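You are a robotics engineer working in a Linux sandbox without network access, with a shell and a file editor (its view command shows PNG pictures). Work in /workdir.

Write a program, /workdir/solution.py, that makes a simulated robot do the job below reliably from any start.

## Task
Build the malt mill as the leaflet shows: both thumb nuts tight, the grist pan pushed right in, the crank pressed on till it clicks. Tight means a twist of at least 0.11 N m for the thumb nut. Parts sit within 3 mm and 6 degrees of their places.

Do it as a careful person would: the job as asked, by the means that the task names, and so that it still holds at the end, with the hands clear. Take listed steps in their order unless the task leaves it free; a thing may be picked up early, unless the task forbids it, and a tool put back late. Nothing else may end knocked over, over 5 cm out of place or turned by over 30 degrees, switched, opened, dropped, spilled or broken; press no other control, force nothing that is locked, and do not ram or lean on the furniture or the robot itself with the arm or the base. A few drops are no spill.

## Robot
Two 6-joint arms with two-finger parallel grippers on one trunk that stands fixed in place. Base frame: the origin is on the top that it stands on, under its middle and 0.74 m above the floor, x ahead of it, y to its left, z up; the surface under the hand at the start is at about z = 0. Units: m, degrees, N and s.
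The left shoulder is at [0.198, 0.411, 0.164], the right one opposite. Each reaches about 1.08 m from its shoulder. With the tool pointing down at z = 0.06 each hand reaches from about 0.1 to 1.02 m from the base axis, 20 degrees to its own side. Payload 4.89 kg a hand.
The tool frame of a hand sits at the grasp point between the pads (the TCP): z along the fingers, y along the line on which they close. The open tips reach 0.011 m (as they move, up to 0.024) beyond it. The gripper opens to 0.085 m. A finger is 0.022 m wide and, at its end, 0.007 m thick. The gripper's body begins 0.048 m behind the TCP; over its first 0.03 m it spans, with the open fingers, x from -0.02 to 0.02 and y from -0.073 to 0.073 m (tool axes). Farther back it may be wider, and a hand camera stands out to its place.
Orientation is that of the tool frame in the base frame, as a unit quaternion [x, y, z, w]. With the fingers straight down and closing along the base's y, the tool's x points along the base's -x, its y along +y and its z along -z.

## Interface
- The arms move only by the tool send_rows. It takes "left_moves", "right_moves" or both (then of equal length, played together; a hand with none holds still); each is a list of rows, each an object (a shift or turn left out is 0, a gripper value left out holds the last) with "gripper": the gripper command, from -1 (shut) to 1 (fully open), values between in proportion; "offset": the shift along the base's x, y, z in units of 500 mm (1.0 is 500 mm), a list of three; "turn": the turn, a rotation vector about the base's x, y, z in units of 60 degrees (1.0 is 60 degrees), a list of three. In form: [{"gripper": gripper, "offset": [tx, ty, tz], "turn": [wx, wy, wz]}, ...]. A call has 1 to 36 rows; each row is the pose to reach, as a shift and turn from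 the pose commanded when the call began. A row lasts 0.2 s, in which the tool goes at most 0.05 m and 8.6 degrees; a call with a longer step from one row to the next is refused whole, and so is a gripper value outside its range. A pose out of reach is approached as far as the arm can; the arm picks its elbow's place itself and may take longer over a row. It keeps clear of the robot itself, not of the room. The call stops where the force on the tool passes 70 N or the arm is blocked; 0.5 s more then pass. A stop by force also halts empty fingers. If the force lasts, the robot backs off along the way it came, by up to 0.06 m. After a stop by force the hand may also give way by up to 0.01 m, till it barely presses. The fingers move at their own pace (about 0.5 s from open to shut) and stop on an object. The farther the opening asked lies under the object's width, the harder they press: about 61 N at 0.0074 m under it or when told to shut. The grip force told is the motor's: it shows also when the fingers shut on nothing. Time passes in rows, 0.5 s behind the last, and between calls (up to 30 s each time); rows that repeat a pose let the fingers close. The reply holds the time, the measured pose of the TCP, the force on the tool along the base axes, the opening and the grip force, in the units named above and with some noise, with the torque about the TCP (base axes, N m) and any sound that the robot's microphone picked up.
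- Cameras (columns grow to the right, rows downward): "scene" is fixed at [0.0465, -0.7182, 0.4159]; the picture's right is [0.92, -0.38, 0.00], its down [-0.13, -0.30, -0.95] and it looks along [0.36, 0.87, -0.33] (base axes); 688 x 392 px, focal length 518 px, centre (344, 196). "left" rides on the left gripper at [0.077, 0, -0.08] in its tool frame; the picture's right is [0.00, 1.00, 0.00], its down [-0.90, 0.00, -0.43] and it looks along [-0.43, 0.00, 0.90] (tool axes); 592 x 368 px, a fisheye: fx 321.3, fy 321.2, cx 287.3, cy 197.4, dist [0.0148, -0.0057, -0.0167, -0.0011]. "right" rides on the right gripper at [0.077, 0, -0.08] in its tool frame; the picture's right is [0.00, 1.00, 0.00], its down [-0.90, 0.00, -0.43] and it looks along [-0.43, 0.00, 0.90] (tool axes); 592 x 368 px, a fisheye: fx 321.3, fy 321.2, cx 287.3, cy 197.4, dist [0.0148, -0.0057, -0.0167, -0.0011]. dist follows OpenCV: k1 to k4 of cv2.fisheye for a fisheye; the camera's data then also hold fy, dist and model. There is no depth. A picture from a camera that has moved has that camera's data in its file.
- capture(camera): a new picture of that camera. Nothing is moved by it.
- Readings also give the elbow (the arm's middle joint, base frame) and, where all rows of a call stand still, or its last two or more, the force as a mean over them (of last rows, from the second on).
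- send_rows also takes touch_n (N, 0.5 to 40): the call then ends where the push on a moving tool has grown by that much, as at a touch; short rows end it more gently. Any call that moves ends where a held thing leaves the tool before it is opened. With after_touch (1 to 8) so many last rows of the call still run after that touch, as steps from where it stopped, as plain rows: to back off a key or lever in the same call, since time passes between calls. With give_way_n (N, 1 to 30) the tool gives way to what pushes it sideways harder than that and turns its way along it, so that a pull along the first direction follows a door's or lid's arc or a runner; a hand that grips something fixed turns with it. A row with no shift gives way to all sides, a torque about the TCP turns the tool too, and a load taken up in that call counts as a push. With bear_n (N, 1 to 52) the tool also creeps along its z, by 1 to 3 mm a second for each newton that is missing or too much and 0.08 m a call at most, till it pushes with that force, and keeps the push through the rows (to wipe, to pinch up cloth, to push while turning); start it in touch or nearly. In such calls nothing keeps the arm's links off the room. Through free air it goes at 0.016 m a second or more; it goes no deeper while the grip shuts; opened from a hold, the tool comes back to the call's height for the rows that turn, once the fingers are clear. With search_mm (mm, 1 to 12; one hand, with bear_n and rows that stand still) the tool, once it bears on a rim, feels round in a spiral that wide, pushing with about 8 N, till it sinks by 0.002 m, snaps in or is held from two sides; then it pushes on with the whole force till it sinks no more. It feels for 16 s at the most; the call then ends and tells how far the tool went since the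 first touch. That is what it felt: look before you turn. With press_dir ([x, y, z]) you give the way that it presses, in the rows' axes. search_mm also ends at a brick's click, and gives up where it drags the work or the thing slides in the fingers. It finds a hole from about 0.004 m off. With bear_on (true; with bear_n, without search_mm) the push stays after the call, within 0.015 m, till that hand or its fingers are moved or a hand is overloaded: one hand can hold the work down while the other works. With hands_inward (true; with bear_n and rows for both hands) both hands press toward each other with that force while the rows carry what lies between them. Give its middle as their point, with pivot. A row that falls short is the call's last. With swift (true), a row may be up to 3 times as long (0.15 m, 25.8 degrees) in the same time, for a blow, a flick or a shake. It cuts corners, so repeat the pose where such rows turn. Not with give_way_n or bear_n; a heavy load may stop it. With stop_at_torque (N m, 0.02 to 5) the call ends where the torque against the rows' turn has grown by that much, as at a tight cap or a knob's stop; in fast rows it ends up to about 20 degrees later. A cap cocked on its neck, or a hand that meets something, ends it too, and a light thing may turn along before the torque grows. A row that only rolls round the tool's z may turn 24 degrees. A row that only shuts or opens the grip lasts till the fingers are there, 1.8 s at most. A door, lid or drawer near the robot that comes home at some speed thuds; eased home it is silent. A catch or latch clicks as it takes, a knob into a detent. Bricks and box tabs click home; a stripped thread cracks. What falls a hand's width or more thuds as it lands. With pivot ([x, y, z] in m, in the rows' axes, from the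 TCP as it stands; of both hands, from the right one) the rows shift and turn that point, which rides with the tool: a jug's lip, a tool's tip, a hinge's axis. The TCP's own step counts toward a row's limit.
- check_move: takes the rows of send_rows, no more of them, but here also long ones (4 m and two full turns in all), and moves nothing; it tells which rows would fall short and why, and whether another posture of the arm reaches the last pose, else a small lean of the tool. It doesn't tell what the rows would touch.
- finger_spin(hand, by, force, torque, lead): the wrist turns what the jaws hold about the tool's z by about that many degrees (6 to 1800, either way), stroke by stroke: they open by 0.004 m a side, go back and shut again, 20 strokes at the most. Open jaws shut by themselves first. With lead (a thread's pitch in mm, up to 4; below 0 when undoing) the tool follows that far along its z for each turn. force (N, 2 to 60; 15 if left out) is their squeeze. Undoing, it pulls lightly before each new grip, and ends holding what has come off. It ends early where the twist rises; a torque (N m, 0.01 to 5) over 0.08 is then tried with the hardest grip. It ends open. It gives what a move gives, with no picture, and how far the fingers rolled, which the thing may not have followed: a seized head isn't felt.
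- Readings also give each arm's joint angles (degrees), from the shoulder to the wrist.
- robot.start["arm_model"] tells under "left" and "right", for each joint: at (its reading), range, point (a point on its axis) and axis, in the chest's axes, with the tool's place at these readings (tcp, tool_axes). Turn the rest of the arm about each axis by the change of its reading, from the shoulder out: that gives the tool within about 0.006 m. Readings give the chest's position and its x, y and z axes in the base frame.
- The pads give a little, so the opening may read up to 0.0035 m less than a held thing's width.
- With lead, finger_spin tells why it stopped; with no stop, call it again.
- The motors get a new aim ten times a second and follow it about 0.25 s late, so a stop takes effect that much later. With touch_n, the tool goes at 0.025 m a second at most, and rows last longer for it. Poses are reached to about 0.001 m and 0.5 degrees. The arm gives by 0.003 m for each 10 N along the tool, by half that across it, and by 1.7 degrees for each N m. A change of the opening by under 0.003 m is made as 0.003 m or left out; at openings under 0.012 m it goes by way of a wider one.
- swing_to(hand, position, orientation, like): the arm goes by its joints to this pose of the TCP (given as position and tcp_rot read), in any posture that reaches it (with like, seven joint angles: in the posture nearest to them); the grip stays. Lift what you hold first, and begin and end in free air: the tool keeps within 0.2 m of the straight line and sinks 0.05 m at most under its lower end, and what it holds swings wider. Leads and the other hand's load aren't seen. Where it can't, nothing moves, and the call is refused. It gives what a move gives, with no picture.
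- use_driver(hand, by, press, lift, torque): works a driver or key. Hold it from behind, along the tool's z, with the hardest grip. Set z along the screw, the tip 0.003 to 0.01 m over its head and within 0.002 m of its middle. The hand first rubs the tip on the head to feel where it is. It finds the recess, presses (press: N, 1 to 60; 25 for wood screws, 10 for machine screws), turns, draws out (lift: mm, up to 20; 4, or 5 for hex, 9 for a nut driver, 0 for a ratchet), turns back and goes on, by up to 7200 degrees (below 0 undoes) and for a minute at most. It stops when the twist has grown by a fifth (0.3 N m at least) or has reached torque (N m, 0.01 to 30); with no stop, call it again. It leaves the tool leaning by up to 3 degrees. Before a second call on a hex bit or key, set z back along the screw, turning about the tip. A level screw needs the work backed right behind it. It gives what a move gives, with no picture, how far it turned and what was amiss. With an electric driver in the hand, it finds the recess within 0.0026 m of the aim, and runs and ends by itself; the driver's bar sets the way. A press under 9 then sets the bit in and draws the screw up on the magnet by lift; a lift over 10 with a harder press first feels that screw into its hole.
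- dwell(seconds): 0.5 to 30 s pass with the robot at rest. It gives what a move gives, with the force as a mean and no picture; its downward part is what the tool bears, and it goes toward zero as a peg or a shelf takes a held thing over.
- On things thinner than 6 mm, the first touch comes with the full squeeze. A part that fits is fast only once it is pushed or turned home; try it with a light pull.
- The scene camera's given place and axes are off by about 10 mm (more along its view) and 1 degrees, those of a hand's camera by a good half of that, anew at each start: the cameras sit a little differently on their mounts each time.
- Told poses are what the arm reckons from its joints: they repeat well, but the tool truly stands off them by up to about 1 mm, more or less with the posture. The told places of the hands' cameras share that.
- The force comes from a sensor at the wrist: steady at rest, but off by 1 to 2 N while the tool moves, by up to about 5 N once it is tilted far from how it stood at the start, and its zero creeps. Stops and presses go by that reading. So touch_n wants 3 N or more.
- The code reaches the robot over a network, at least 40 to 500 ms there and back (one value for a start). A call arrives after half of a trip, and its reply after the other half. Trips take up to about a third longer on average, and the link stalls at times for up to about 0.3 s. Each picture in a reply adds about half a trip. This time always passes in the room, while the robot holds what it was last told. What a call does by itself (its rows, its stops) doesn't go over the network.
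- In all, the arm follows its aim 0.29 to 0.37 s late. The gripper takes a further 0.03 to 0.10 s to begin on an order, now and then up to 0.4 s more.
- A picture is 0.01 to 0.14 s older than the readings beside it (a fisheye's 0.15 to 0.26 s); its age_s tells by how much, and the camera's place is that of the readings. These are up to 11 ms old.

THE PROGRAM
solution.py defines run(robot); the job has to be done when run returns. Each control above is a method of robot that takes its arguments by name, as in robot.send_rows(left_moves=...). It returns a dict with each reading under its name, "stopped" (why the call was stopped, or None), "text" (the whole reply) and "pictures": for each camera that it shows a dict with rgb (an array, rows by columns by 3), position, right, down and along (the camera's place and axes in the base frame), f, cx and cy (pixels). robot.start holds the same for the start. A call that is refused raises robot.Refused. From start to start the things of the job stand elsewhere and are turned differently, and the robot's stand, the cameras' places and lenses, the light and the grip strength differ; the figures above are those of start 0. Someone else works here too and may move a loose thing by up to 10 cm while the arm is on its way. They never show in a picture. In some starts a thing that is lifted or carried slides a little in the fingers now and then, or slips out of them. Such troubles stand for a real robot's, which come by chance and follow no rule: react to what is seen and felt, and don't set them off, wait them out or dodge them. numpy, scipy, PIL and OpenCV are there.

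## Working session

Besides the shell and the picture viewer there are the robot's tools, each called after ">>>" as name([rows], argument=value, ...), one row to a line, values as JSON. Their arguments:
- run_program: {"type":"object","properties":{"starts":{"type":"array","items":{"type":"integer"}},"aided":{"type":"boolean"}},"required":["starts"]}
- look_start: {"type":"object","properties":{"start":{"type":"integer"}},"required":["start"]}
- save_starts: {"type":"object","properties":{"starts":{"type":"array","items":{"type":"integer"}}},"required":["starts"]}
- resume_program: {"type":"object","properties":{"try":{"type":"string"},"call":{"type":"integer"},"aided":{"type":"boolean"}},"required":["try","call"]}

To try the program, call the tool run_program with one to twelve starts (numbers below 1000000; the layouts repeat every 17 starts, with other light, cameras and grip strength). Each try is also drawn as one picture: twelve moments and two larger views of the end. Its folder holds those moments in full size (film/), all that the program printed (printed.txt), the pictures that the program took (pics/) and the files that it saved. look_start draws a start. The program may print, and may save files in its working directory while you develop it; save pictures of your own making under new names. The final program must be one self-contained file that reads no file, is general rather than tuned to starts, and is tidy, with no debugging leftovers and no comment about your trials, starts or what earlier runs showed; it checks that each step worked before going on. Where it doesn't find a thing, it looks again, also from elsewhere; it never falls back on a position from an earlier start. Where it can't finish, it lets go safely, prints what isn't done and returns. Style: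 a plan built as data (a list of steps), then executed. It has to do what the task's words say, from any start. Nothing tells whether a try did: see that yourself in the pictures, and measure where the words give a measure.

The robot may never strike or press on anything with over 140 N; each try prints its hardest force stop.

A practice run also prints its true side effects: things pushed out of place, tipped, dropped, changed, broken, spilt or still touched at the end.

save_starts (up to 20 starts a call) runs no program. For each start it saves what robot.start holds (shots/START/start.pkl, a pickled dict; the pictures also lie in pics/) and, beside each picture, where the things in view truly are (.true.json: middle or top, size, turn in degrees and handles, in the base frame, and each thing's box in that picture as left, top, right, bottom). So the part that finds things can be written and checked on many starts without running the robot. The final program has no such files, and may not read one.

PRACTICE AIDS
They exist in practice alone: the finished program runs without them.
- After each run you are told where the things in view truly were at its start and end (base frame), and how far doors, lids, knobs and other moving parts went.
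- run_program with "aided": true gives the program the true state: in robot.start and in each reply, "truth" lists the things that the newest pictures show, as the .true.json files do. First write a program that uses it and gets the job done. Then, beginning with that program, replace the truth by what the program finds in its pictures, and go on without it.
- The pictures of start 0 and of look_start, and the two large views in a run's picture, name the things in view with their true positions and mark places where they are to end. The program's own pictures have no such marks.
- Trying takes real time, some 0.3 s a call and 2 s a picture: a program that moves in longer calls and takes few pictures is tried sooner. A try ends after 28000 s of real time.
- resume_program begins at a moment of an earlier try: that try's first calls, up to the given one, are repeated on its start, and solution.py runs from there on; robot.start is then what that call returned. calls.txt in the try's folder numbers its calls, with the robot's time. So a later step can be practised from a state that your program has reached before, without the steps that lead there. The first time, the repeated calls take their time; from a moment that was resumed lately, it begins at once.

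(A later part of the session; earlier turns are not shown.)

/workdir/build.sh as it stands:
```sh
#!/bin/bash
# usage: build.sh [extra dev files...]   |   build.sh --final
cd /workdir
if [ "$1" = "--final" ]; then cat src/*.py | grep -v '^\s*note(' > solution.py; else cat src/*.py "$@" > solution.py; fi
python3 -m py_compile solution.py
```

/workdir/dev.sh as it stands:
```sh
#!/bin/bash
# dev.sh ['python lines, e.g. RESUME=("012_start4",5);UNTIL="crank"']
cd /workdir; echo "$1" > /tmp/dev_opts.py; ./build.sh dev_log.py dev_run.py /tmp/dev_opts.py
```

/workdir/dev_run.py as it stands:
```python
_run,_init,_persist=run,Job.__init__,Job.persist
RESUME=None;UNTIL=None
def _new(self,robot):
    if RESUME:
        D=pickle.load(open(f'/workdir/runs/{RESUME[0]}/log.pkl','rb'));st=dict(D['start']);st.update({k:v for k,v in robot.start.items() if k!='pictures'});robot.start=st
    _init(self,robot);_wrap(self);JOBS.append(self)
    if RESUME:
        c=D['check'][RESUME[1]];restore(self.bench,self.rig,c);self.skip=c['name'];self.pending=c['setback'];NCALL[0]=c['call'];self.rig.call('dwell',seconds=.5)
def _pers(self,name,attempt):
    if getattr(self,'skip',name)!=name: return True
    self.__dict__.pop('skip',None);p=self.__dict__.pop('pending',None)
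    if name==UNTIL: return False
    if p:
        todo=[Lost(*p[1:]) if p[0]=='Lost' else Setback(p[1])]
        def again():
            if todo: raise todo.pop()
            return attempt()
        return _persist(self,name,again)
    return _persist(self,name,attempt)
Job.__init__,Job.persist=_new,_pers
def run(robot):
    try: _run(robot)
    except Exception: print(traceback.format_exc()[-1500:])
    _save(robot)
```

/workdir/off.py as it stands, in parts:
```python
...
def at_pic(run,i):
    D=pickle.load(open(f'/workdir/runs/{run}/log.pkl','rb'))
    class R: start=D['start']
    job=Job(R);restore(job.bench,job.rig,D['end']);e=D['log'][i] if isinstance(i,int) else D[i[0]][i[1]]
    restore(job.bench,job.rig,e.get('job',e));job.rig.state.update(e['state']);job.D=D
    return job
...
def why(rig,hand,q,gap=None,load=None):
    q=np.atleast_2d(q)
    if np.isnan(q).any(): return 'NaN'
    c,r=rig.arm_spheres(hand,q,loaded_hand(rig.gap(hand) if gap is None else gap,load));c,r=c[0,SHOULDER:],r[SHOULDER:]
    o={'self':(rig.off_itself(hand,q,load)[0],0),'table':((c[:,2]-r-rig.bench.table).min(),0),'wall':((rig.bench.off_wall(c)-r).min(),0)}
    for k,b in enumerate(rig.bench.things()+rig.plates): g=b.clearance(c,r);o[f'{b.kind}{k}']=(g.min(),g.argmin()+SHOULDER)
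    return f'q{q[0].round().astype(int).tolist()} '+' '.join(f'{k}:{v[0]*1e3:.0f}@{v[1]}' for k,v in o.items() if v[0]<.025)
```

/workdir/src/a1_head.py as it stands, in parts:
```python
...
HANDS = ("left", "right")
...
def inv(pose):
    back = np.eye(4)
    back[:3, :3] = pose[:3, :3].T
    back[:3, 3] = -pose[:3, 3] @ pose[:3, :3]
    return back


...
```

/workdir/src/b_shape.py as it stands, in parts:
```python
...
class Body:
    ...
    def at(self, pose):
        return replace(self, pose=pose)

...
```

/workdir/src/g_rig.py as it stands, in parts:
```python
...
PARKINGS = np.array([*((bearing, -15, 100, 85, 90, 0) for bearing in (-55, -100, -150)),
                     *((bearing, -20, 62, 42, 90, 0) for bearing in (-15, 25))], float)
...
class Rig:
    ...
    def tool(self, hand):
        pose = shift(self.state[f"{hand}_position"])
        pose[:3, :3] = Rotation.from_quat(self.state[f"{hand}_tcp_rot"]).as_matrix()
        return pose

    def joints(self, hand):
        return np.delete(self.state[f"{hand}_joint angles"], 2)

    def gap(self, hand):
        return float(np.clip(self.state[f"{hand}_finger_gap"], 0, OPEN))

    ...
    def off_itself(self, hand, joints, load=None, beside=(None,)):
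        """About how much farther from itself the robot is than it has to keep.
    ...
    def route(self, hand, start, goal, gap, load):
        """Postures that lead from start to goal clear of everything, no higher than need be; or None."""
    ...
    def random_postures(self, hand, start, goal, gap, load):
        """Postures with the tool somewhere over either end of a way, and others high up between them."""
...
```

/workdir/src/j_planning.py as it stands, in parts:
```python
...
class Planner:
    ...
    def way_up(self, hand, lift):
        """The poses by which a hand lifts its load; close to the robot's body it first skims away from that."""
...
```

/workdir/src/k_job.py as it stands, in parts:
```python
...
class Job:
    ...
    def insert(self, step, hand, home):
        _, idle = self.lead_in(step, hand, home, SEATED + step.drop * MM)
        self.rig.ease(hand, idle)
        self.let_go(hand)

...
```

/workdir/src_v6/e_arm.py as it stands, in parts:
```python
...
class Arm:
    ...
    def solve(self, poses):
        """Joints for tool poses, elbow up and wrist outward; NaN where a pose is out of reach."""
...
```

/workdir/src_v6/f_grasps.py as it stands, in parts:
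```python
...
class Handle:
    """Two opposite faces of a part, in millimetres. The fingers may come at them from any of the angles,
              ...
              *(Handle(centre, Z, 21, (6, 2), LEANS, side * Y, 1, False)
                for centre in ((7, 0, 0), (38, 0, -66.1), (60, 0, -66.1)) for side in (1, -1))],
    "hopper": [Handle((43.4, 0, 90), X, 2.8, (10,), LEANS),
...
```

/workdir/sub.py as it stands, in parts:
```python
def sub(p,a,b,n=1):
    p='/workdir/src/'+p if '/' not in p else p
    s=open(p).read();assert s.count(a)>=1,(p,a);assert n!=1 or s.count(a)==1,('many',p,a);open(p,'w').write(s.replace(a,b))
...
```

```bash
cd /workdir && cat sub.py && cat > e_.py <<'EOF'
from sub import sub, cut
sub('src/f_grasps.py','''                for centre in ((7, 0, 0), (38, 0, -66.1), (60, 0, -66.1)) for side in (1, -1))],''','''                for centre in ((7, 0, 0), (38, 0, -66.1), (60, 0, -66.1)) for side in (1, -1)),
              Handle((43.9, 0, -66.1), X, 58.4, (5, 1), cost=1, mounts=False),
              Handle((10.2, 0, 0), X, 20.4, (5, 1), cost=1, mounts=False)],''')
EOF
python3 e_.py; grep -n "crank" src/c_parts.py src/h_finding.py; cat plan_study.py
```

```text
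def sub(p,a,b,n=1):
    p='/workdir/src/'+p if '/' not in p else p
    s=open(p).read();assert s.count(a)>=1,(p,a);assert n!=1 or s.count(a)==1,('many',p,a);open(p,'w').write(s.replace(a,b))
def cut(file,a,b,new):
    s=open('/workdir/src/'+file).read();i=s.index(a);j=s.index(b,i);open('/workdir/src/'+file,'w').write(s[:i]+new+s[j:])
src/c_parts.py:35:def crank_shape():
src/c_parts.py:66:          "crank": crank_shape(), "hopper": hopper_shape(), "pan": pan_shape(), "leaflet": leaflet_shape()}
src/c_parts.py:68:COUNTS = {"hopper": 1, "pan": 1, "crank": 1, "drive roller": 1, "idle roller": 1, "keeper bar": 2, "bearing": 4, "thumb nut": 2}
src/c_parts.py:99:         Rest("crank", 90), Rest("crank", -90),
exec(open('/workdir/off.py').read())
def bench_of(i,S):
    B=truth_bodies(json.load(open(f'/workdir/layouts/{i}.json')));bench=Bench(unseen=0.)
    bench.frame=[b for b in B if b.kind=='frame'][0];bench.table=bench.frame.pose[2,3];L=[b for b in B if b.kind=='leaflet'];bench.fixtures=L+[MAST]
    bench.wall=(X,L[0].pose[0,3]+.24);bench.loose=[b for b in B if b.kind not in('leaflet','frame')]
    R=[b for b in bench.loose if 'roller' in b.kind];bench.fixtures.append(Body(CRADLE,shift((R[1].pose[:3,3]-R[0].pose[:3,3])/2)@R[0].pose,bench.frame.scale,'cradle'))
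    g=GRID;bench.area=(g[...,0]<bench.wall[1])&(g[...,0]>-.1)&(abs(g[...,1])<.75)
    return bench
if __name__=='__main__':
  for i in map(int,sys.argv[1:]):
    S=pickle.load(open(f'/workdir/shots/{i}/start.pkl','rb'))
    class R: start=S
    bench=bench_of(i,S);rig=Rig(R,bench);P=Planner(rig,bench);t=time.time()
    s0=P.strain(bench.frame);mv=P.frame_move();out=[f'{i}: strain {s0:.1f}']
    while mv and mv.part.kind!='frame': out.append(f'({mv.part.kind} aside)');mv.part.pose=mv.target;mv=P.frame_move()
    if mv:
        new=mv.target@inv(mv.source)@bench.frame.pose;d=between(bench.frame.pose,new);bench.frame.pose=new;out.append(f'MOVE {(d[:2]*1e3).round()} {np.degrees(d[5]):.0f} c{mv.cost:.1f} -> {P.strain(bench.frame):.1f}')
    out.append(f'[{time.time()-t:.0f}s]')
    for step in PLAN:
        for n in range(5):
            parts=[b for b in bench.loose if b.kind==step.kind]
            if not parts: out.append('none');break
            opts=[P.direct(step,p) for p in parts] if len(parts)>1 else [None]
            part=parts[int(np.argmin([o.cost if o else 99 for o in opts]))]
            try: tr=P.choose(step,part)
            except Setback as e: out.append('FAIL '+step.kind);bench.mounted[step.name]=at_seat(step,bench.frame.scale);break
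            if tr.step:
                out.append(f'{tr.hand[0]}{tr.cost:.1f}')
                if step.final: bench.loose.remove(part);bench.mounted[step.name]=at_seat(step,bench.frame.scale)
                else: part.pose=tr.target
                break
            out.append(f'({tr.part.kind} aside {tr.hand[0]}{tr.cost:.1f})');tr.part.pose=tr.target
    print(' '.join(out),f'[{time.time()-t:.0f}s]',flush=True)
```

```bash
cd /workdir && sed -n 30,45p src/c_parts.py; sed -n 70,103p src/c_parts.py; (timeout 280 python3 plan_study.py 9 14 &  timeout 280 python3 plan_study.py 5 2; wait)
```

```text
def nut_shape():
    return Shape([lathe(2, [(4.4, 10.4), (16.4, 10.4)]), lathe(2, [(0, 6.6), (4.4, 6.6)], sides=16)],
                 [(circle(2, 16.4, 3, sides=12), Z), (circle(2, 0, 3, sides=12), -Z)], step=1.5)


def crank_shape():
    return Shape([lathe(0, [(0, 10.7), (20.2, 10.7)]), box((14.6, 19.7), (-6.3, 6.3), (-73.6, 0)),
                  lathe(0, [(19.7, 7.2), (23.8, 10.3), (68.1, 10.3), (72.6, 7.6)], (0, -66.1))], step=2.5)


def hopper_shape():
    side = prism(0, [(-35.3, 29.4), (35.3, 29.4), (64.1, 101.8), (-64.1, 101.8)], (42, 44.8))
    slope = prism(0, [(8, 31.9), (11.6, 31.9), (64.1, 101.8), (60.5, 101.8)], (-42, 42))
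    return Shape(mirrored([side], 0) + mirrored([slope, box((-42, 42), (32.6, 35.3), (0, 32.8))], 1), step=4.0)




@dataclass(frozen=True)
class Rest:
    """A way for a part to lie: turned about its x and y, on a support of that height (mm). It looks the same
    again after a turn by the period, and takes so many flips to stand as it is mounted. It is rare if the part
    has a support of its own elsewhere."""
    kind: str
    about_x: float = 0
    about_y: float = 0
    period: float = 360
    flips: int = 0
    support: float = 0
    rare: bool = False

    def body(self, place, yaw, scale):
        shape, lying = SHAPES[self.kind], turn(X, self.about_x) @ turn(Y, self.about_y)
        height = (self.support * MM - apply(lying, shape.corners)[:, 2].min()) * scale
        middle = apply(lying, shape.middle) * scale
        return Body(shape, shift(place) @ turn(Z, yaw) @ shift(-middle[0], -middle[1], height) @ lying, scale, self.kind)


RESTS = [Rest("frame"), Rest("leaflet"),
         Rest("bearing", period=180), Rest("bearing", 90, flips=1), Rest("bearing", 0, 90, flips=1),
         Rest("bearing", 180, period=180, flips=2),
         Rest("idle roller", period=180, rare=True), Rest("idle roller", period=180, support=6),
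         Rest("drive roller", rare=True), Rest("drive roller", support=6),
         Rest("keeper bar", period=180), Rest("keeper bar", 0, 90, flips=1), Rest("keeper bar", 180, period=180, flips=2),
         Rest("thumb nut", period=1), Rest("thumb nut", 90, flips=1), Rest("thumb nut", 180, period=1, flips=2),
         Rest("crank", 90), Rest("crank", -90),
         Rest("hopper", period=180), Rest("hopper", 0, 90, flips=1), Rest("hopper", 105.8, flips=1),
         Rest("hopper", 180, period=180, flips=2),
         Rest("pan"), Rest("pan", 0, 90, flips=1), Rest("pan", 0, -90, flips=1), Rest("pan", -90, flips=1),
         Rest("pan", 180, flips=2)]
5: strain 2.6 [19s] r0.8 r1.0 r3.9 (bearing aside r10.4) l1.8 l1.2 l3.0 l0.8 r2.7 r0.8 r0.8 l4.3 l0.5 (pan aside l3.1) r1.4 r4.1 [54s]
9: strain inf MOVE [0. 0.] -15 c0.5 -> 2.6 [21s] l0.8 r0.8 l1.2 r4.2 l1.2 l3.0 r0.8 r0.8 l3.5 (thumb nut aside l5.4) r0.8 (crank aside r8.6) r3.9 l0.5 r1.2 r4.2 [62s]
2: strain 2.6 [14s] r0.8 r0.8 l0.9 r1.7 l1.2 r3.0 l0.8 l1.6 r0.8 r0.8 (hopper aside l0.5) l4.0 l0.6 l1.3 l4.1 [44s]
14: strain 3.2 [18s] r0.8 r0.9 l1.1 r1.9 r1.2 l3.2 r1.9 (keeper bar aside l19.2) l0.8 l0.9 l0.9 l4.4 l0.5 (pan aside l6.7) l2.6 r6.2 [47s]
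```

```bash
cd /workdir && cat > t1.py <<'EOF'
import sys; sys.path.insert(0,'/workdir')
from off import *
j=at_pic('020_start0',40);rig=j.rig
for hand in HANDS:
  for p in PARKINGS:
    t=time.time();w=rig.route(hand,rig.joints(hand),p,rig.gap(hand),None);print(hand,p[0],None if w is None else len(w),f'{time.time()-t:.1f}s',why(rig,hand,p))
# force a detour
hand='right';start=rig.joints(hand);goal=PARKINGS[2]
t=time.time();stops=rig.random_postures(hand,start,goal,.08,None);print(len(stops),np.isnan(stops).any(1).sum())
import off
off.TRAVEL_HEIGHTS=()
for hand in HANDS:
  for p in PARKINGS:
    t=time.time();w=rig.route(hand,rig.joints(hand),p,rig.gap(hand),None);print('detour',hand,p[0],None if w is None else (len(w),rig.arms[hand].tool(w)[:,2,3].max().round(2), rig.arms[hand].tool(w)[:,2,3].min().round(2)),f'{time.time()-t:.1f}s')
j=at_pic('020_start5',151);rig=j.rig;print(rig.held, j.D['log'][151]['cam'],j.D['log'][151]['tag'])
hand=j.D['log'][151]['cam']
part=min(j.bench.loose,key=lambda b:np.linalg.norm(b.middle-rig.tool(hand)[:3,3]));j.bench.loose.remove(part);rig.held[hand]=part.at(inv(rig.tool(hand))@part.pose)
w=j.planner.way_up(hand,.03);print((w[:,:3,3]-rig.tool(hand)[:3,3]).round(3)[[0,len(w)//2,-1]],rig.off_itself(hand,rig.arms[hand].solve(w),rig.held[hand]).round(3))
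EOF
timeout 500 python3 t1.py
```

```text
left -55.0 None 0.0s q[-55, -15, 100, 85, 90, 0] self:-30@0
left -100.0 None 0.0s q[-100, -15, 100, 85, 90, 0] self:-58@0
left -150.0 None 0.0s q[-150, -15, 100, 85, 90, 0] self:-17@0
left -15.0 34 0.0s q[-15, -20, 62, 42, 90, 0] 
left 25.0 34 0.0s q[25, -20, 62, 42, 90, 0] 
right -55.0 195 0.3s q[-55, -15, 100, 85, 90, 0] 
right -100.0 210 0.7s q[-100, -15, 100, 85, 90, 0] self:14@0
right -150.0 262 0.4s q[-150, -15, 100, 85, 90, 0] 
right -15.0 157 0.5s q[-15, -20, 62, 42, 90, 0] 
right 25.0 134 0.2s q[25, -20, 62, 42, 90, 0] 
313 18
detour left -55.0 None 0.0s
detour left -100.0 None 0.0s
detour left -150.0 None 0.0s
detour left -15.0 (35, np.float64(0.61), np.float64(0.37)) 0.1s
detour left 25.0 (47, np.float64(0.61), np.float64(0.37)) 0.1s
detour right -55.0 (253, np.float64(0.61), np.float64(0.14)) 0.5s
detour right -100.0 (211, np.float64(0.42), np.float64(0.14)) 0.3s
detour right -150.0 (334, np.float64(0.51), np.float64(0.14)) 0.3s
detour right -15.0 (126, np.float64(0.65), np.float64(0.14)) 0.2s
detour right 25.0 (114, np.float64(0.61), np.float64(0.14)) 0.4s
{'left': None, 'right': None} right front right bearing
[[ 0.004 -0.006  0.001]
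 [ 0.021 -0.037  0.005]
 [ 0.025 -0.043  0.03 ]] [0.017 0.023 0.029 0.035 0.041 0.047 0.053 0.051 0.05  0.05  0.049]
```

```bash
cd /workdir && ./dev.sh '' && cp -r src src_v7 && ls runs/020_start0/ | head -30; du -sh runs; df -h /workdir | tail -1; cat dev_log.py
```

```text
calls.txt
film
film.png
log.pkl
pics
printed.txt
solution.py
trace.txt
1.7G	runs
/dev/vda        252G  3.2G   78G   4% /


import pickle, time, traceback
LOG=[];TRACE=[];CHECK=[];T0=time.time();NCALL=[0]
def show(T): return np.r_[(T[:3,3]*1000).round(2),Rotation.from_matrix(T[:3,:3]).as_euler('xyz',degrees=True).round(2)].tolist()
KNOWN=('position','tcp_rot','contact_force','ft_torque','finger_gap','gripper_force','joint angles','elbow','mean force','chest','joints allow','arm_model','pictures','truth','stops so far','taken','head pan')
def _fmt(x):
    if isinstance(x,(float,np.floating,np.ndarray)): return str(np.round(x,3).tolist())
    if isinstance(x,(list,tuple)): return '['+','.join(_fmt(y) for y in x)+']'
    return str(x)
def note(*a): TRACE.append('   # '+' '.join(map(_fmt,a)))
def _plain(b): return None if b is None else (b.kind,b.pose.copy(),b.scale)
def _body(p): return None if p is None else MAST if p[0]=='mast' else Body(CRADLE if p[0]=='cradle' else SHAPES[p[0]],p[1].copy(),p[2],p[0])
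def dump(job):
    b=job.bench
    return dict(table=b.table,unseen=b.unseen,wall=b.wall,area=None if b.area is None else (np.packbits(b.area),b.area.shape),frame=_plain(b.frame),mounted={k:_plain(v) for k,v in b.mounted.items()},loose=[_plain(x) for x in b.loose],fixtures=[_plain(x) for x in b.fixtures],held={h:_plain(x) for h,x in job.rig.held.items()},mounts={h:(m.told.copy(),m.error.copy(),dict(m.backdrops)) for h,m in job.rig.mounts.items()})
def restore(bench,rig,c):
    bench.table,bench.unseen,bench.wall=c['table'],c['unseen'],c['wall'] if isinstance(c['wall'],tuple) else (X,c['wall'])
    if c['area']: bench.area=np.unpackbits(c['area'][0])[:np.prod(c['area'][1])].reshape(c['area'][1])>0
    bench.frame=_body(c['frame']);bench.mounted={k:_body(v) for k,v in c['mounted'].items()};bench.loose=list(map(_body,c['loose']));bench.fixtures=list(map(_body,c['fixtures']))
    for h,(t,e,bd) in c['mounts'].items(): m=rig.mounts[h];m.told,m.error,m.backdrops=t.copy(),e.copy(),dict(bd);rig.held[h]=_body(c['held'][h])
def checkpoint(job,name,setback=None):
    CHECK.append(dict(dump(job),state={k:v for k,v in job.rig.state.items() if k not in('pictures','truth','text','arm_model')},failed=list(job.planner.failed),name=name,call=NCALL[0],setback=setback and (type(setback).__name__,str(setback),getattr(setback,'kind',None),getattr(setback,'place',None))));TAG[0]=name
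    return f'cp{len(CHECK)-1} call {NCALL[0]} real {time.time()-T0:.0f}'
def _wrap(job):
    rig=job.rig;inner=rig.call
    def call(control,**a):
        try: rep=inner(control,**a)
        except Slip: rep={k:v for k,v in rig.state.items() if 'stopped in' not in k and 'out of reach' not in k};TRACE.append('SLIP');record(control,a,rep);raise
        record(control,a,rep);return rep
    def record(control,a,rep):
        NCALL[0]+=1;n=NCALL[0]
        if control=='capture':
            pic=dict(rep['pictures'][a['camera']]);pic['png']=cv2.imencode('.png',pic.pop('rgb'))[1].tobytes()
            LOG.append(dict(cam=a['camera'],pic=pic,tag=TAG[0],state={k:v for k,v in rig.state.items() if k not in('pictures','truth','text','arm_model')},truth=rep.get('truth'),job=dict(dump(job),area=None)))
            TRACE.append(f"{n} capture {a['camera']} [{len(LOG)-1}]")
        else:
            hs=[h for h in HANDS if h+'_moves' in a or a.get('hand')==h] or HANDS
            o={k:(len(v) if k.endswith('moves') else np.round(v,3).tolist() if isinstance(v,(list,float)) else v) for k,v in a.items()}
            x={k:v for k,v in rep.items() if not any(w in k for w in KNOWN) and k not in('t','text','stopped')}
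            TRACE.append(f"{n} t{rep['t']} {control if control!='send_rows' else ''} {o} "+' '.join(f"{(np.array(rep[h+'_position'])*1e3).round(1).tolist()} F{rep[h+'_contact_force']} gap{rep[h+'_finger_gap']*1e3:.1f} g{rep[h+'_gripper_force']}" for h in hs)+(f" STOP {rep['stopped'][:110]}" if rep['stopped'] and not x else '')+(f' {x}' if x else ''))
    rig.call=call
TAG=[''];JOBS=[]
def _save(robot):
    pickle.dump(dict(start={k:v for k,v in robot.start.items()},log=LOG,check=CHECK,end=dump(JOBS[0])),open('log.pkl','wb'))
    open('trace.txt','w').write('\n'.join(TRACE)+'\n');print('real %.0f'%(time.time()-T0))
def truth_bodies(truth,s=None):
    out=[]
    if s is None: s=[t for t in truth if t['name']=='mill frame'][0]['size'][0]/.1553
    for t in truth:
        n=t['name'];c=np.array(t['centre']);y=t['yaw'];foot=t['foot_top_z'][0]
        k={'mill frame':'frame','bronze bearing':'bearing','malt hopper':'hopper','grist pan':'pan','mill crank':'crank'}.get(n,n)
        if k not in SHAPES: continue
        T=shift(c[0],c[1],foot)@turn(Z,y);sc=s
        if k=='pan':T=T@shift(0,.0108*s,0)
        if 'roller' in k:T=shift(c)@turn(Z,y-90)@shift(-.013*s*(k[0]=='d'),0,0)
        if k=='crank':T=shift(c)@turn(Z,y-90)@shift(-.0366*s,-.033*s,0)@turn(X,90)
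        if k=='leaflet':sc=t['size'][0]/.430;T=T@shift(0,-.0996*sc,0)
        out.append(Body(SHAPES[k],T,sc,k))
    return out
```

>>> run_program(starts=[5,9,14,1,2,4], aided=true)

```text
start 5: the program ran to its end; ended at 756 s after 279 calls; force stops 0; side effects: none; picture: runs/022_start5/film.png
truly, at the start (base frame, m): mill frame middle [0.223, 0.113, 0.055], turned 13.0 degrees; bronze bearing middle [0.081, 0.047, 0.008], turned -28.0 degrees; bronze bearing middle [0.202, 0.247, 0.008], turned 165.0 degrees; bronze bearing middle [0.079, 0.216, 0.008], turned 121.0 degrees; bronze bearing middle [0.151, 0.371, 0.008], turned 145.0 degrees; drive roller middle [0.351, -0.088, 0.012], turned 35.0 degrees; idle roller middle [0.399, -0.039, 0.012], turned -145.0 degrees; keeper bar middle [0.485, 0.189, 0.002], turned -114.0 degrees; keeper bar middle [0.197, 0.38, 0.002], turned -5.0 degrees; malt hopper middle [0.422, 0.33, 0.042], turned -81.0 degrees; grist pan middle [0.256, 0.54, 0.012], turned -98.0 degrees; thumb nut middle [0.209, -0.145, 0.0], turned -84.0 degrees; thumb nut middle [0.164, -0.141, 0.0], turned 56.0 degrees; mill crank middle [0.247, -0.27, 0.002], turned -28.0 degrees; leaflet middle [0.607, -0.157, 0.135], turned -83.0 degrees; roller cradle middle [0.371, -0.058, -0.003], turned -55.0 degrees
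truly, at the end (base frame, m): mill frame middle [0.223, 0.114, 0.055], turned 13.0 degrees; bronze bearing middle [0.112, 0.346, -0.001], turned 11.0 degrees; bronze bearing middle [0.275, 0.141, 0.086], turned -167.0 degrees; bronze bearing middle [0.164, 0.116, 0.086], turned -167.0 degrees; bronze bearing middle [0.329, 0.264, -0.001], turned -135.0 degrees; drive roller middle [0.351, -0.088, 0.012], turned 35.0 degrees; idle roller middle [0.399, -0.039, 0.012], turned -145.0 degrees; keeper bar middle [0.485, 0.189, 0.002], turned -114.0 degrees; keeper bar middle [0.426, 0.505, 0.002], turned -150.0 degrees; malt hopper middle [0.422, 0.33, 0.042], turned -81.0 degrees; grist pan middle [0.256, 0.54, 0.012], turned -98.0 degrees; thumb nut middle [0.209, -0.145, 0.0], turned -84.0 degrees; thumb nut middle [0.164, -0.141, 0.0], turned 56.0 degrees; mill crank middle [0.247, -0.27, 0.002], turned -28.0 degrees
front left bearing: a part slipped out of the fingers
front left bearing: the bearing seems to have been moved
solution.py:2101: UserWarning: Gimbal lock detected. Setting third angle to zero since it is not possible to uniquely determine all angles.
  self.lookout.inspect(setback.part)
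front left bearing: a part slipped out of the fingers
solution.py:2141: UserWarning: Gimbal lock detected. Setting third angle to zero since it is not possible to uniquely determine all angles.
  self.lookout.inspect(parts[0])
solution.py:2144: UserWarning: Gimbal lock detected. Setting third angle to zero since it is not possible to uniquely determine all angles.
  self.lookout.inspect(transfer.part)
front left bearing: no grasp fits the bearing
front left bearing: no grasp fits the bearing
front left bearing: no grasp fits the bearing
front left bearing: no grasp fits the bearing
front left bearing: no grasp fits the bearing
front left bearing: no grasp fits the bearing
front left bearing: no grasp fits the bearing
front left bearing: no grasp fits the bearing
front left bearing: no grasp fits the bearing
front left bearing: no grasp fits the bearing
front left bearing: no grasp fits the bearing
Not done: front left bearing, front right bearing, idle roller, drive roller, left keeper bar, right keeper bar, left thumb nut, right thumb nut, crank, hopper, grist pan into the frame's mouth, grist pan right in
real 665

start 9: the program ran to its end; ended at 2001 s after 751 calls; force stops 0; side effects: none; picture: runs/022_start9/film.png
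truly, at the start (base frame, m): mill frame middle [0.263, -0.158, 0.063], turned -86.0 degrees; bronze bearing middle [0.07, 0.049, 0.015], turned -74.0 degrees; bronze bearing middle [0.3, -0.014, 0.015], turned -126.0 degrees; bronze bearing middle [0.244, 0.068, 0.015], turned -121.0 degrees; bronze bearing middle [0.188, 0.018, 0.015], turned -125.0 degrees; drive roller middle [0.285, -0.397, 0.019], turned 11.0 degrees; idle roller middle [0.349, -0.37, 0.019], turned -169.0 degrees; keeper bar middle [0.362, 0.284, 0.009], turned 21.0 degrees; keeper bar middle [0.169, 0.196, 0.009], turned -132.0 degrees; malt hopper middle [0.41, -0.013, 0.05], turned -175.0 degrees; grist pan middle [0.366, 0.152, 0.019], turned -139.0 degrees; thumb nut middle [0.163, -0.346, 0.007], turned -22.0 degrees; thumb nut middle [0.151, -0.301, 0.007], turned 172.0 degrees; mill crank middle [0.165, -0.503, 0.009], turned -25.0 degrees; leaflet middle [0.528, -0.414, 0.138], turned -84.0 degrees; roller cradle middle [0.316, -0.377, 0.004], turned -79.0 degrees
truly, at the end (base frame, m): mill frame middle [0.251, -0.153, 0.063], turned -113.0 degrees; bronze bearing middle [0.214, -0.2, 0.094], turned -114.0 degrees; bronze bearing middle [0.242, -0.212, 0.094], turned 66.0 degrees; drive roller middle [0.231, -0.16, 0.094], turned -24.0 degrees; idle roller middle [0.265, -0.16, 0.094], turned -24.0 degrees; keeper bar middle [0.274, -0.101, 0.11], turned -113.0 degrees; keeper bar middle [0.228, -0.206, 0.11], turned 67.0 degrees; malt hopper middle [0.41, -0.013, 0.05], turned -175.0 degrees; grist pan middle [0.366, 0.152, 0.019], turned -139.0 degrees; thumb nut middle [0.21, 0.167, 0.007], turned 145.0 degrees; thumb nut middle [0.274, -0.1, 0.129], turned -151.0 degrees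; mill crank middle [0.165, -0.503, 0.009], turned -25.0 degrees; leaflet middle [0.528, -0.414, 0.138], turned -84.0 degrees
left thumb nut: the frame seems to have been moved
left thumb nut: the right arm met something
left thumb nut: the left arm met something
left thumb nut: the right arm met something
left thumb nut: the left arm met something
left thumb nut: the left arm met something
left thumb nut: the right arm met something
left thumb nut: the left arm met something
left thumb nut: the right arm met something
left thumb nut: the left arm met something
left thumb nut: the right arm met something
left thumb nut: the right arm met something
left thumb nut: the left arm met something
left thumb nut: the right arm met something
left thumb nut: the left arm met something
Not done: left thumb nut, right thumb nut, crank, hopper, grist pan into the frame's mouth, grist pan right in
real 1741

start 14: the program ran to its end; ended at 2215 s after 724 calls; force stops 0; side effects: none; picture: runs/022_start14/film.png
truly, at the start (base frame, m): mill frame middle [0.353, 0.153, 0.061], turned 97.0 degrees; bronze bearing middle [0.255, 0.351, 0.016], turned 98.0 degrees; bronze bearing middle [0.208, 0.21, 0.016], turned -11.0 degrees; bronze bearing middle [0.032, 0.124, 0.016], turned 52.0 degrees; bronze bearing middle [0.211, 0.158, 0.016], turned -12.0 degrees; drive roller middle [0.287, -0.05, 0.019], turned -27.0 degrees; idle roller middle [0.35, -0.069, 0.019], turned 153.0 degrees; keeper bar middle [0.007, 0.313, 0.01], turned -81.0 degrees; keeper bar middle [0.098, 0.269, 0.01], turned 137.0 degrees; malt hopper middle [0.355, 0.374, 0.049], turned 90.0 degrees; grist pan middle [0.1, 0.571, 0.019], turned 79.0 degrees; thumb nut middle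 [0.221, 0.091, 0.008], turned 86.0 degrees; thumb nut middle [0.147, -0.045, 0.008], turned -121.0 degrees; mill crank middle [0.079, -0.105, 0.01], turned 2.0 degrees; leaflet middle [0.549, -0.144, 0.125], turned -81.0 degrees; roller cradle middle [0.321, -0.054, 0.005], turned -117.0 degrees
truly, at the end (base frame, m): mill frame middle [0.316, -0.117, 0.061], turned 167.0 degrees; bronze bearing middle [0.266, -0.09, 0.091], turned 167.0 degrees; bronze bearing middle [0.26, -0.119, 0.091], turned -13.0 degrees; bronze bearing middle [0.373, -0.116, 0.091], turned 167.0 degrees; bronze bearing middle [0.366, -0.144, 0.091], turned -13.0 degrees; drive roller middle [0.307, -0.1, 0.091], turned -103.0 degrees; idle roller middle [0.314, -0.132, 0.091], turned -103.0 degrees; keeper bar middle [0.262, -0.105, 0.106], turned 170.0 degrees; keeper bar middle [0.369, -0.13, 0.106], turned 167.0 degrees; malt hopper middle [0.355, 0.374, 0.049], turned 90.0 degrees; thumb nut middle [0.37, -0.129, 0.124], turned 134.0 degrees; thumb nut middle [0.263, -0.104, 0.124], turned 47.0 degrees; mill crank middle [0.079, -0.105, 0.01], turned 2.0 degrees
solution.py:2141: UserWarning: Gimbal lock detected. Setting third angle to zero since it is not possible to uniquely determine all angles.
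  self.lookout.inspect(parts[0])
front right bearing: the bearing isn't where it was seen
front right bearing: the bearing isn't where it was seen
right thumb nut: the frame seems to have been moved
right thumb nut: no thumb nut is in sight
right thumb nut: the frame seems to have been moved
right thumb nut: no thumb nut is in sight
right thumb nut: the frame seems to have been moved
right thumb nut: the frame seems to have been moved
right thumb nut: the right arm met something
right thumb nut: no thumb nut is in sight
right thumb nut: the thumb nut isn't where it was seen
right thumb nut: no thumb nut is in sight
right thumb nut: the thumb nut isn't where it was seen
right thumb nut: the thumb nut isn't where it was seen
right thumb nut: the thumb nut isn't where it was seen
right thumb nut: the thumb nut isn't where it was seen
right thumb nut: the thumb nut isn't where it was seen
right thumb nut: the thumb nut isn't where it was seen
Not done: right thumb nut, crank, hopper, grist pan into the frame's mouth, grist pan right in
real 2089

start 1: the program ran to its end; ended at 1710 s after 555 calls; force stops 0; side effects: none; picture: runs/022_start1/film.png
truly, at the start (base frame, m): mill frame middle [0.351, -0.082, 0.062], turned -124.0 degrees; bronze bearing middle [0.251, 0.062, 0.014], turned 6.0 degrees; bronze bearing middle [0.205, -0.12, 0.014], turned 7.0 degrees; bronze bearing middle [0.287, 0.182, 0.014], turned 146.0 degrees; bronze bearing middle [0.134, -0.093, 0.014], turned -135.0 degrees; drive roller middle [0.303, -0.311, 0.018], turned 0.0 degrees; idle roller middle [0.373, -0.299, 0.018], turned 180.0 degrees; keeper bar middle [0.494, 0.249, 0.007], turned -153.0 degrees; keeper bar middle [0.047, 0.263, 0.007], turned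 20.0 degrees; malt hopper middle [0.476, 0.096, 0.049], turned -85.0 degrees; grist pan middle [0.249, 0.313, 0.018], turned -40.0 degrees; thumb nut middle [0.126, -0.236, 0.005], turned -159.0 degrees; thumb nut middle [0.039, -0.174, 0.005], turned -99.0 degrees; mill crank middle [0.287, -0.454, 0.008], turned -10.0 degrees; leaflet middle [0.59, -0.428, 0.14], turned -90.0 degrees
truly, at the end (base frame, m): mill frame middle [0.35, -0.08, 0.062], turned -126.0 degrees; bronze bearing middle [0.396, -0.041, 0.094], turned 54.0 degrees; bronze bearing middle [0.303, -0.118, 0.094], turned 54.0 degrees; bronze bearing middle [0.328, -0.136, 0.094], turned 54.0 degrees; drive roller middle [0.331, -0.081, 0.094], turned 144.0 degrees; idle roller middle [0.362, -0.089, 0.094], turned -36.0 degrees; keeper bar middle [0.315, -0.127, 0.111], turned -125.0 degrees; malt hopper middle [0.349, -0.08, 0.133], turned -126.0 degrees; grist pan middle [0.34, -0.074, 0.036], turned -126.0 degrees; thumb nut middle [0.384, -0.032, 0.13], turned -73.0 degrees; thumb nut middle [0.315, -0.127, 0.13], turned 0.0 degrees; mill crank middle [0.269, -0.166, 0.06], turned 140.0 degrees; leaflet middle [0.59, -0.428, 0.14], turned -90.0 degrees
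right thumb nut: the fingers didn't close on the thumb nut as they should
right thumb nut: the thumb nut isn't where it was seen
grist pan right in: the pan doesn't go in
grist pan right in: the pan doesn't go in
grist pan right in: the pan doesn't go in
grist pan right in: the pan isn't where it was seen
The malt mill is built.
real 1550

start 2: the program ran to its end; ended at 1319 s after 536 calls; force stops 0; side effects: mm nut1 is still touched; picture: runs/022_start2/film.png
truly, at the start (base frame, m): mill frame middle [0.49, 0.113, 0.064], turned 178.0 degrees; bronze bearing middle [0.103, 0.113, 0.016], turned -10.0 degrees; bronze bearing middle [0.191, -0.005, 0.016], turned 129.0 degrees; bronze bearing middle [0.246, 0.21, 0.016], turned -149.0 degrees; bronze bearing middle [0.278, -0.058, 0.016], turned 81.0 degrees; drive roller middle [0.396, -0.139, 0.02], turned 22.0 degrees; idle roller middle [0.453, -0.103, 0.02], turned 22.0 degrees; keeper bar middle [0.25, 0.53, 0.01], turned 103.0 degrees; keeper bar middle [0.317, 0.299, 0.01], turned -135.0 degrees; malt hopper middle [0.331, 0.117, 0.051], turned 10.0 degrees; grist pan middle [0.529, 0.345, 0.02], turned 158.0 degrees; thumb nut middle [0.199, -0.101, 0.008], turned 60.0 degrees; thumb nut middle [0.276, -0.203, 0.008], turned 79.0 degrees; mill crank middle [0.135, -0.196, 0.01], turned 33.0 degrees; leaflet middle [0.632, -0.24, 0.143], turned -90.0 degrees; roller cradle middle [0.423, -0.115, 0.005], turned -69.0 degrees
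truly, at the end (base frame, m): mill frame middle [0.385, -0.222, 0.064], turned 135.0 degrees; bronze bearing middle [0.436, -0.252, 0.095], turned -45.0 degrees; bronze bearing middle [0.334, -0.191, 0.095], turned 135.0 degrees; bronze bearing middle [0.355, -0.17, 0.095], turned 135.0 degrees; bronze bearing middle [0.414, -0.273, 0.095], turned 134.0 degrees; drive roller middle [0.385, -0.201, 0.095], turned -134.0 degrees; idle roller middle [0.373, -0.231, 0.095], turned -134.0 degrees; keeper bar middle [0.344, -0.181, 0.111], turned -46.0 degrees; keeper bar middle [0.425, -0.262, 0.112], turned 139.0 degrees; malt hopper middle [0.178, -0.107, 0.051], turned 89.0 degrees; grist pan middle [0.529, 0.345, 0.02], turned 158.0 degrees; thumb nut middle [0.363, 0.486, 0.008], turned 10.0 degrees; thumb nut middle [0.425, -0.263, 0.131], turned 98.0 degrees; mill crank middle [0.135, -0.196, 0.01], turned 33.0 degrees; leaflet middle [0.636, -0.24, 0.143], turned -90.0 degrees; roller cradle middle [0.323, -0.593, 0.005], turned -129.0 degrees
left thumb nut: the frame seems to have been moved
left thumb nut: the left arm met something
left thumb nut: the right arm met something
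left thumb nut: the left arm met something
left thumb nut: a part slipped out of the fingers
left thumb nut: the frame seems to have been moved
left thumb nut: the frame seems to have been moved
left thumb nut: the hopper seems to have been moved
left thumb nut: the crank seems to have been moved
left thumb nut: the right arm met something
left thumb nut: the right arm met something
left thumb nut: the right arm met something
left thumb nut: the right arm met something
left thumb nut: the right arm met something
left thumb nut: the right arm met something
left thumb nut: the right arm met something
standing clear: the frame seems to have been moved
standing clear: the right arm met something
standing clear: the right arm met something
standing clear: the right arm met something
standing clear: the hopper seems to have been moved
standing clear: the right arm met something
standing clear: the right arm met something
standing clear: the right arm met something
standing clear: the right arm met something
standing clear: the right arm met something
standing clear: the right arm met something
standing clear: the right arm met something
standing clear: the right arm met something
standing clear: the right arm met something
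standing clear: the right arm met something
standing clear: the right arm met something
Not done: left thumb nut, right thumb nut, crank, hopper, grist pan into the frame's mouth, grist pan right in
real 1498

start 4: the program ran to its end; ended at 1740 s after 539 calls; force stops 0; side effects: none; picture: runs/022_start4/film.png
truly, at the start (base frame, m): mill frame middle [0.356, 0.003, 0.055], turned -88.0 degrees; bronze bearing middle [0.251, 0.116, 0.007], turned 123.0 degrees; bronze bearing middle [0.246, 0.218, 0.007], turned 114.0 degrees; bronze bearing middle [0.233, -0.079, 0.007], turned -13.0 degrees; drive roller middle [0.414, -0.246, 0.011], turned -1.0 degrees; idle roller middle [0.484, -0.234, 0.011], turned 179.0 degrees; keeper bar middle [0.188, 0.035, 0.001], turned -171.0 degrees; keeper bar middle [0.333, 0.266, 0.001], turned -91.0 degrees; malt hopper middle [0.531, 0.145, 0.042], turned -125.0 degrees; grist pan middle [0.368, 0.436, 0.011], turned -94.0 degrees; thumb nut middle [0.151, -0.103, -0.001], turned 25.0 degrees; thumb nut middle [0.321, -0.15, -0.001], turned -18.0 degrees; mill crank middle [0.276, -0.33, 0.001], turned -16.0 degrees; leaflet middle [0.656, -0.267, 0.132], turned -91.0 degrees; roller cradle middle [0.449, -0.234, -0.004], turned -91.0 degrees
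truly, at the end (base frame, m): mill frame middle [0.355, 0.003, 0.055], turned -88.0 degrees; drive roller middle [0.34, -0.009, 0.087], turned -178.0 degrees; idle roller middle [0.37, 0.003, 0.087], turned 2.0 degrees; keeper bar middle [0.357, -0.055, 0.103], turned 93.0 degrees; keeper bar middle [0.352, 0.062, 0.103], turned -88.0 degrees; malt hopper middle [0.354, 0.004, 0.126], turned -88.0 degrees; grist pan middle [0.344, 0.003, 0.029], turned -87.0 degrees; thumb nut middle [0.352, 0.062, 0.122], turned -54.0 degrees; thumb nut middle [0.357, -0.055, 0.122], turned -36.0 degrees; mill crank middle [0.344, -0.114, 0.053], turned -179.0 degrees
right keeper bar: a part slipped out of the fingers
grist pan into the frame's mouth: the fingers didn't close on the pan as they should
The malt mill is built.
real 1526
```

```bash
cd /workdir && cat tr.sh nt.sh; grep -n "== left thumb nut" runs/022_start9/trace.txt | head -3; grep -n "finger_spin" runs/022_start9/trace.txt | cut -c1-420 | head -12
```

```text
#!/bin/bash
# tr.sh run from-pattern to-pattern
sed -n "/$2/,/${3:-XXXX}/p" runs/$1/trace.txt | sed "s/'left_moves'/L/;s/'right_moves'/R/;s/the force on the tool changed by as much as was asked/TOUCH/;s/; the commanded pose now lies on the row's line, as far along as the tool got//;s/; the commanded pose is now the measured one/ CM/;s/stopped in row/row/;s/ hand)/)/;s/'//g;s/, /,/g;s/head pan,tilt: [^]]*]//" | grep -v " candidate " | cut -c1-${4:-260}
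#!/bin/bash
# nt.sh RUN [from] [to] [width]: notes only
sed -n "/${2:-cp0}/,/${3:-XXXX}/p" runs/$1/trace.txt | grep '#\|SLIP' | grep -v ' candidate ' | sed 's/   # //;s/, /,/g;s/\([0-9]\.[0-9][0-9][0-9]\)[0-9]*/\1/g' | sed 's/^stock.*missing/stock missing/' | cut -c1-${4:-200}
788:   # == left thumb nut cp11 call 295 real 669
838:   # == left thumb nut cp12 call 330 real 920
907:   # == left thumb nut cp13 call 356 real 979
825:322 t868.1 finger_spin {'hand': 'left', 'by': 360, 'force': 15, 'torque': 0.16, 'lead': 1.0} [274.3, -100.2, 156.4] F[0.1, -0.2, -0.6] gap31.6 g0.0 {'fingers rolled': 360.0, 'strokes': 3}
826:323 t895.2 finger_spin {'hand': 'left', 'by': 360, 'force': 15, 'torque': 0.16, 'lead': 1.0} [274.5, -100.0, 155.9] F[0.3, 0.0, -1.1] gap31.6 g0.0 {'fingers rolled': 360.0, 'strokes': 3}
827:324 t922.5 finger_spin {'hand': 'left', 'by': 360, 'force': 15, 'torque': 0.16, 'lead': 1.0} [274.3, -100.3, 154.6] F[0.1, 0.4, -1.3] gap31.6 g0.0 {'fingers rolled': 360.0, 'strokes': 3}
828:325 t949.8 finger_spin {'hand': 'left', 'by': 360, 'force': 15, 'torque': 0.16, 'lead': 1.0} [274.2, -100.2, 153.4] F[0.2, -0.2, -1.3] gap31.2 g0.1 {'fingers rolled': 360.0, 'strokes': 3}
829:326 t977.4 finger_spin {'hand': 'left', 'by': 360, 'force': 15, 'torque': 0.16, 'lead': 1.0} [274.9, -100.4, 152.5] F[-0.3, 0.5, -0.9] gap31.2 g0.0 {'fingers rolled': 360.0, 'strokes': 3}
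830:327 t1004.5 finger_spin {'hand': 'left', 'by': 360, 'force': 15, 'torque': 0.16, 'lead': 1.0} [273.9, -100.2, 151.5] F[-0.1, -0.2, -0.4] gap30.8 g0.0 {'fingers rolled': 360.0, 'strokes': 3}
831:328 t1039.0 finger_spin {'hand': 'left', 'by': 360, 'force': 15, 'torque': 0.16, 'lead': 1.0} [274.6, -100.6, 150.9] F[-0.5, -0.3, -0.7] gap29.6 g0.0 {'fingers rolled': 285.0, 'strokes': 4}
```

```bash
cd /workdir && ./tr.sh 022_start9 "cp11 " "cp13 " 230 | tail -95 | head -70
```

```text
   # == left thumb nut cp11 call 295 real 669
296 t790.6  {R: 8} [149.0,-253.0,138.4] F[-0.6,-0.5,2.4] gap20.0 g0.1
297 capture right [103]
298 t796.7  {R: 24} [126.0,-818.0,366.4] F[0.8,1.5,0.6] gap20.0 g0.1
299 t802.1  {L: 22} [617.4,339.3,328.0] F[-0.5,0.3,-1.2] gap33.5 g0.0
300 t808.1  {L: 26} [154.2,-252.3,138.3] F[0.5,0.4,-0.2] gap33.5 g0.1
301 capture left [104]
   # inspected thumb nut [151.7,-301.13,-1.27,0.0,0.0,178.47] moved [0.0,178.466] [0.547,0.548] 0.9959999918937683
   # transfer thumb nut left left thumb nut 2.207 tilt 0.0 0.0
302 t812.3  {R: 12} [-202.8,-726.2,366.8] F[1.3,0.3,0.9] gap20.0 g0.0
303 t816.1  {L: 15} [151.5,-301.0,139.1] F[-0.2,0.0,-1.2] gap37.6 g0.1
304 capture left [105]
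305 t819.8  {L: 5,touch_n: 9} [151.6,-300.9,78.6] F[-0.1,-0.1,-0.9] gap37.6 g0.1
306 capture left [106]
   # seen [-0.05,-0.27,0.0,0.0,0.0,0.0] 0.587 0.9980000257492065
307 t823.0  {L: 9,touch_n: 7} [151.6,-301.0,28.3] F[-0.3,0.1,-0.5] gap37.6 g0.1
308 t824.3  {L: 1} [151.6,-301.1,28.5] F[-0.4,-0.3,0.0] gap21.2 g79.1
309 capture left [107]
   # held [-0.14,0.03,-0.1,-0.06,-0.02,-0.22] 0.319 gap 21.2 20.857
310 t827.6  {L: 8,touch_n: 25} [176.4,-301.2,58.6] F[-0.4,-0.1,-1.9] gap21.2 g79.4
311 t832.5  {L: 20} [274.7,-101.4,190.9] F[-0.2,0.3,-0.6] gap21.2 g78.5
312 capture left [108]
   # load [-0.49,-0.09,0.12,-0.2,0.75,0.1] 0.439 0.45 
   # frame [-0.17,0.45,-0.67,0.0,0.0,0.05] 0.477
313 t834.8  {L: 4,touch_n: 9} [274.0,-101.2,167.6] F[-0.6,0.3,-0.8] gap21.2 g78.9
314 capture left [109]
   # load [-0.4,-0.04,0.01,0.22,0.69,-0.14] 0.426 0.426 
   # frame [0.21,-0.26,0.26,0.0,0.0,-0.01] 0.505
315 t836.4  {L: 2,touch_n: 9} [275.0,-101.8,161.6] F[-0.1,0.0,-0.8] gap21.2 g78.9
316 t837.7  {L: 7,touch_n: 5} [274.1,-100.4,157.9] F[-0.5,-0.6,-0.1] gap21.2 g78.9 {row 3 (left): "TOUCH"}
   # off [-0.8,-0.36,7.68]
   # off [-0.8,-0.36,7.68]
317 t840.3  {L: 9,bear_n: 5,press_dir: [-0.0,-0.0,-1.0]} [274.6,-100.1,157.6] F[-0.5,4.5,5.2] gap21.2 g79.6
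318 t841.3  {L: 1} [274.6,-100.2,157.7] F[0.5,3.1,-4.3] gap21.2 g78.8
319 t842.7  {L: 1} [274.6,-100.2,157.7] F[0.0,0.5,-0.2] gap29.6 g0.0
320 t847.3  {L: 19} [274.4,-101.2,159.9] F[-0.1,0.5,-1.2] gap29.6 g0.1
321 t848.3  {L: 1} [274.7,-99.8,157.3] F[-0.1,0.0,-0.6] gap29.6 g0.0
322 t868.1 finger_spin {hand: left,by: 360,force: 15,torque: 0.16,lead: 1.0} [274.3,-100.2,156.4] F[0.1,-0.2,-0.6] gap31.6 g0.0 {fingers rolled: 360.0,strokes: 3}
323 t895.2 finger_spin {hand: left,by: 360,force: 15,torque: 0.16,lead: 1.0} [274.5,-100.0,155.9] F[0.3,0.0,-1.1] gap31.6 g0.0 {fingers rolled: 360.0,strokes: 3}
324 t922.5 finger_spin {hand: left,by: 360,force: 15,torque: 0.16,lead: 1.0} [274.3,-100.3,154.6] F[0.1,0.4,-1.3] gap31.6 g0.0 {fingers rolled: 360.0,strokes: 3}
325 t949.8 finger_spin {hand: left,by: 360,force: 15,torque: 0.16,lead: 1.0} [274.2,-100.2,153.4] F[0.2,-0.2,-1.3] gap31.2 g0.1 {fingers rolled: 360.0,strokes: 3}
326 t977.4 finger_spin {hand: left,by: 360,force: 15,torque: 0.16,lead: 1.0} [274.9,-100.4,152.5] F[-0.3,0.5,-0.9] gap31.2 g0.0 {fingers rolled: 360.0,strokes: 3}
327 t1004.5 finger_spin {hand: left,by: 360,force: 15,torque: 0.16,lead: 1.0} [273.9,-100.2,151.5] F[-0.1,-0.2,-0.4] gap30.8 g0.0 {fingers rolled: 360.0,strokes: 3}
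328 t1039.0 finger_spin {hand: left,by: 360,force: 15,torque: 0.16,lead: 1.0} [274.6,-100.6,150.9] F[-0.5,-0.3,-0.7] gap29.6 g0.0 {fingers rolled: 285.0,strokes: 4}
   # off [-0.7,0.17,0.68]
   # nut 0.676 the twist at the wrist rose to the torque asked for
329 t1041.0  {L: 6} [274.3,-100.5,185.8] F[0.1,-0.4,-1.7] gap29.6 g0.1
330 capture left [110]
   # frame [1.66,-1.72,0.13,0.0,0.0,-1.39] 0.089
   # SETBACK the frame seems to have been moved
   # == left thumb nut cp12 call 330 real 920
331 t1044.3  {L: 9} [219.0,-131.8,341.5] F[0.8,-0.1,-0.8] gap29.6 g0.1
332 capture left [111]
333 t1048.7  {L: 15} [366.8,-170.1,328.0] F[0.1,0.5,-0.4] gap29.6 g0.1
334 capture left [112]
335 t1052.5  {L: 12} [168.9,-117.4,326.4] F[0.5,-0.4,-0.8] gap29.6 g0.1
336 capture left [113]
   # frame [0.02,-0.3,2.35,0.0,0.0,-0.02] 0.436
337 t1067.3  {L: 11} [211.4,-348.4,139.2] F[0.3,0.4,0.0] gap29.6 g0.0
338 capture left [114]
339 t1072.3  {L: 19} [161.0,-297.4,138.3] F[0.6,0.3,0.0] gap29.6 g0.1
340 capture left [115]
   # inspected thumb nut [163.36,-346.17,-1.27,0.0,0.0,178.91] moved [0.001,178.914] [0.458,0.458] 0.5
   # transfer thumb nut left None 5.749 tilt 30.0 30.0
341 t1079.7  {L: 23} [195.3,-327.9,140.1] F[0.3,0.4,0.1] gap36.8 g0.0
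342 capture left [116]
343 t1083.7  {L: 5,touch_n: 9} [195.7,-328.6,72.4] F[0.7,0.7,0.7] gap36.8 g0.0
344 capture left [117]
   # seen [0.83,0.43,0.0,0.0,0.0,0.0] 0.255 0.5
345 t1086.9  {L: 9,touch_n: 7} [173.8,-339.9,28.9] F[1.2,1.1,0.3] gap36.8 g0.0
```

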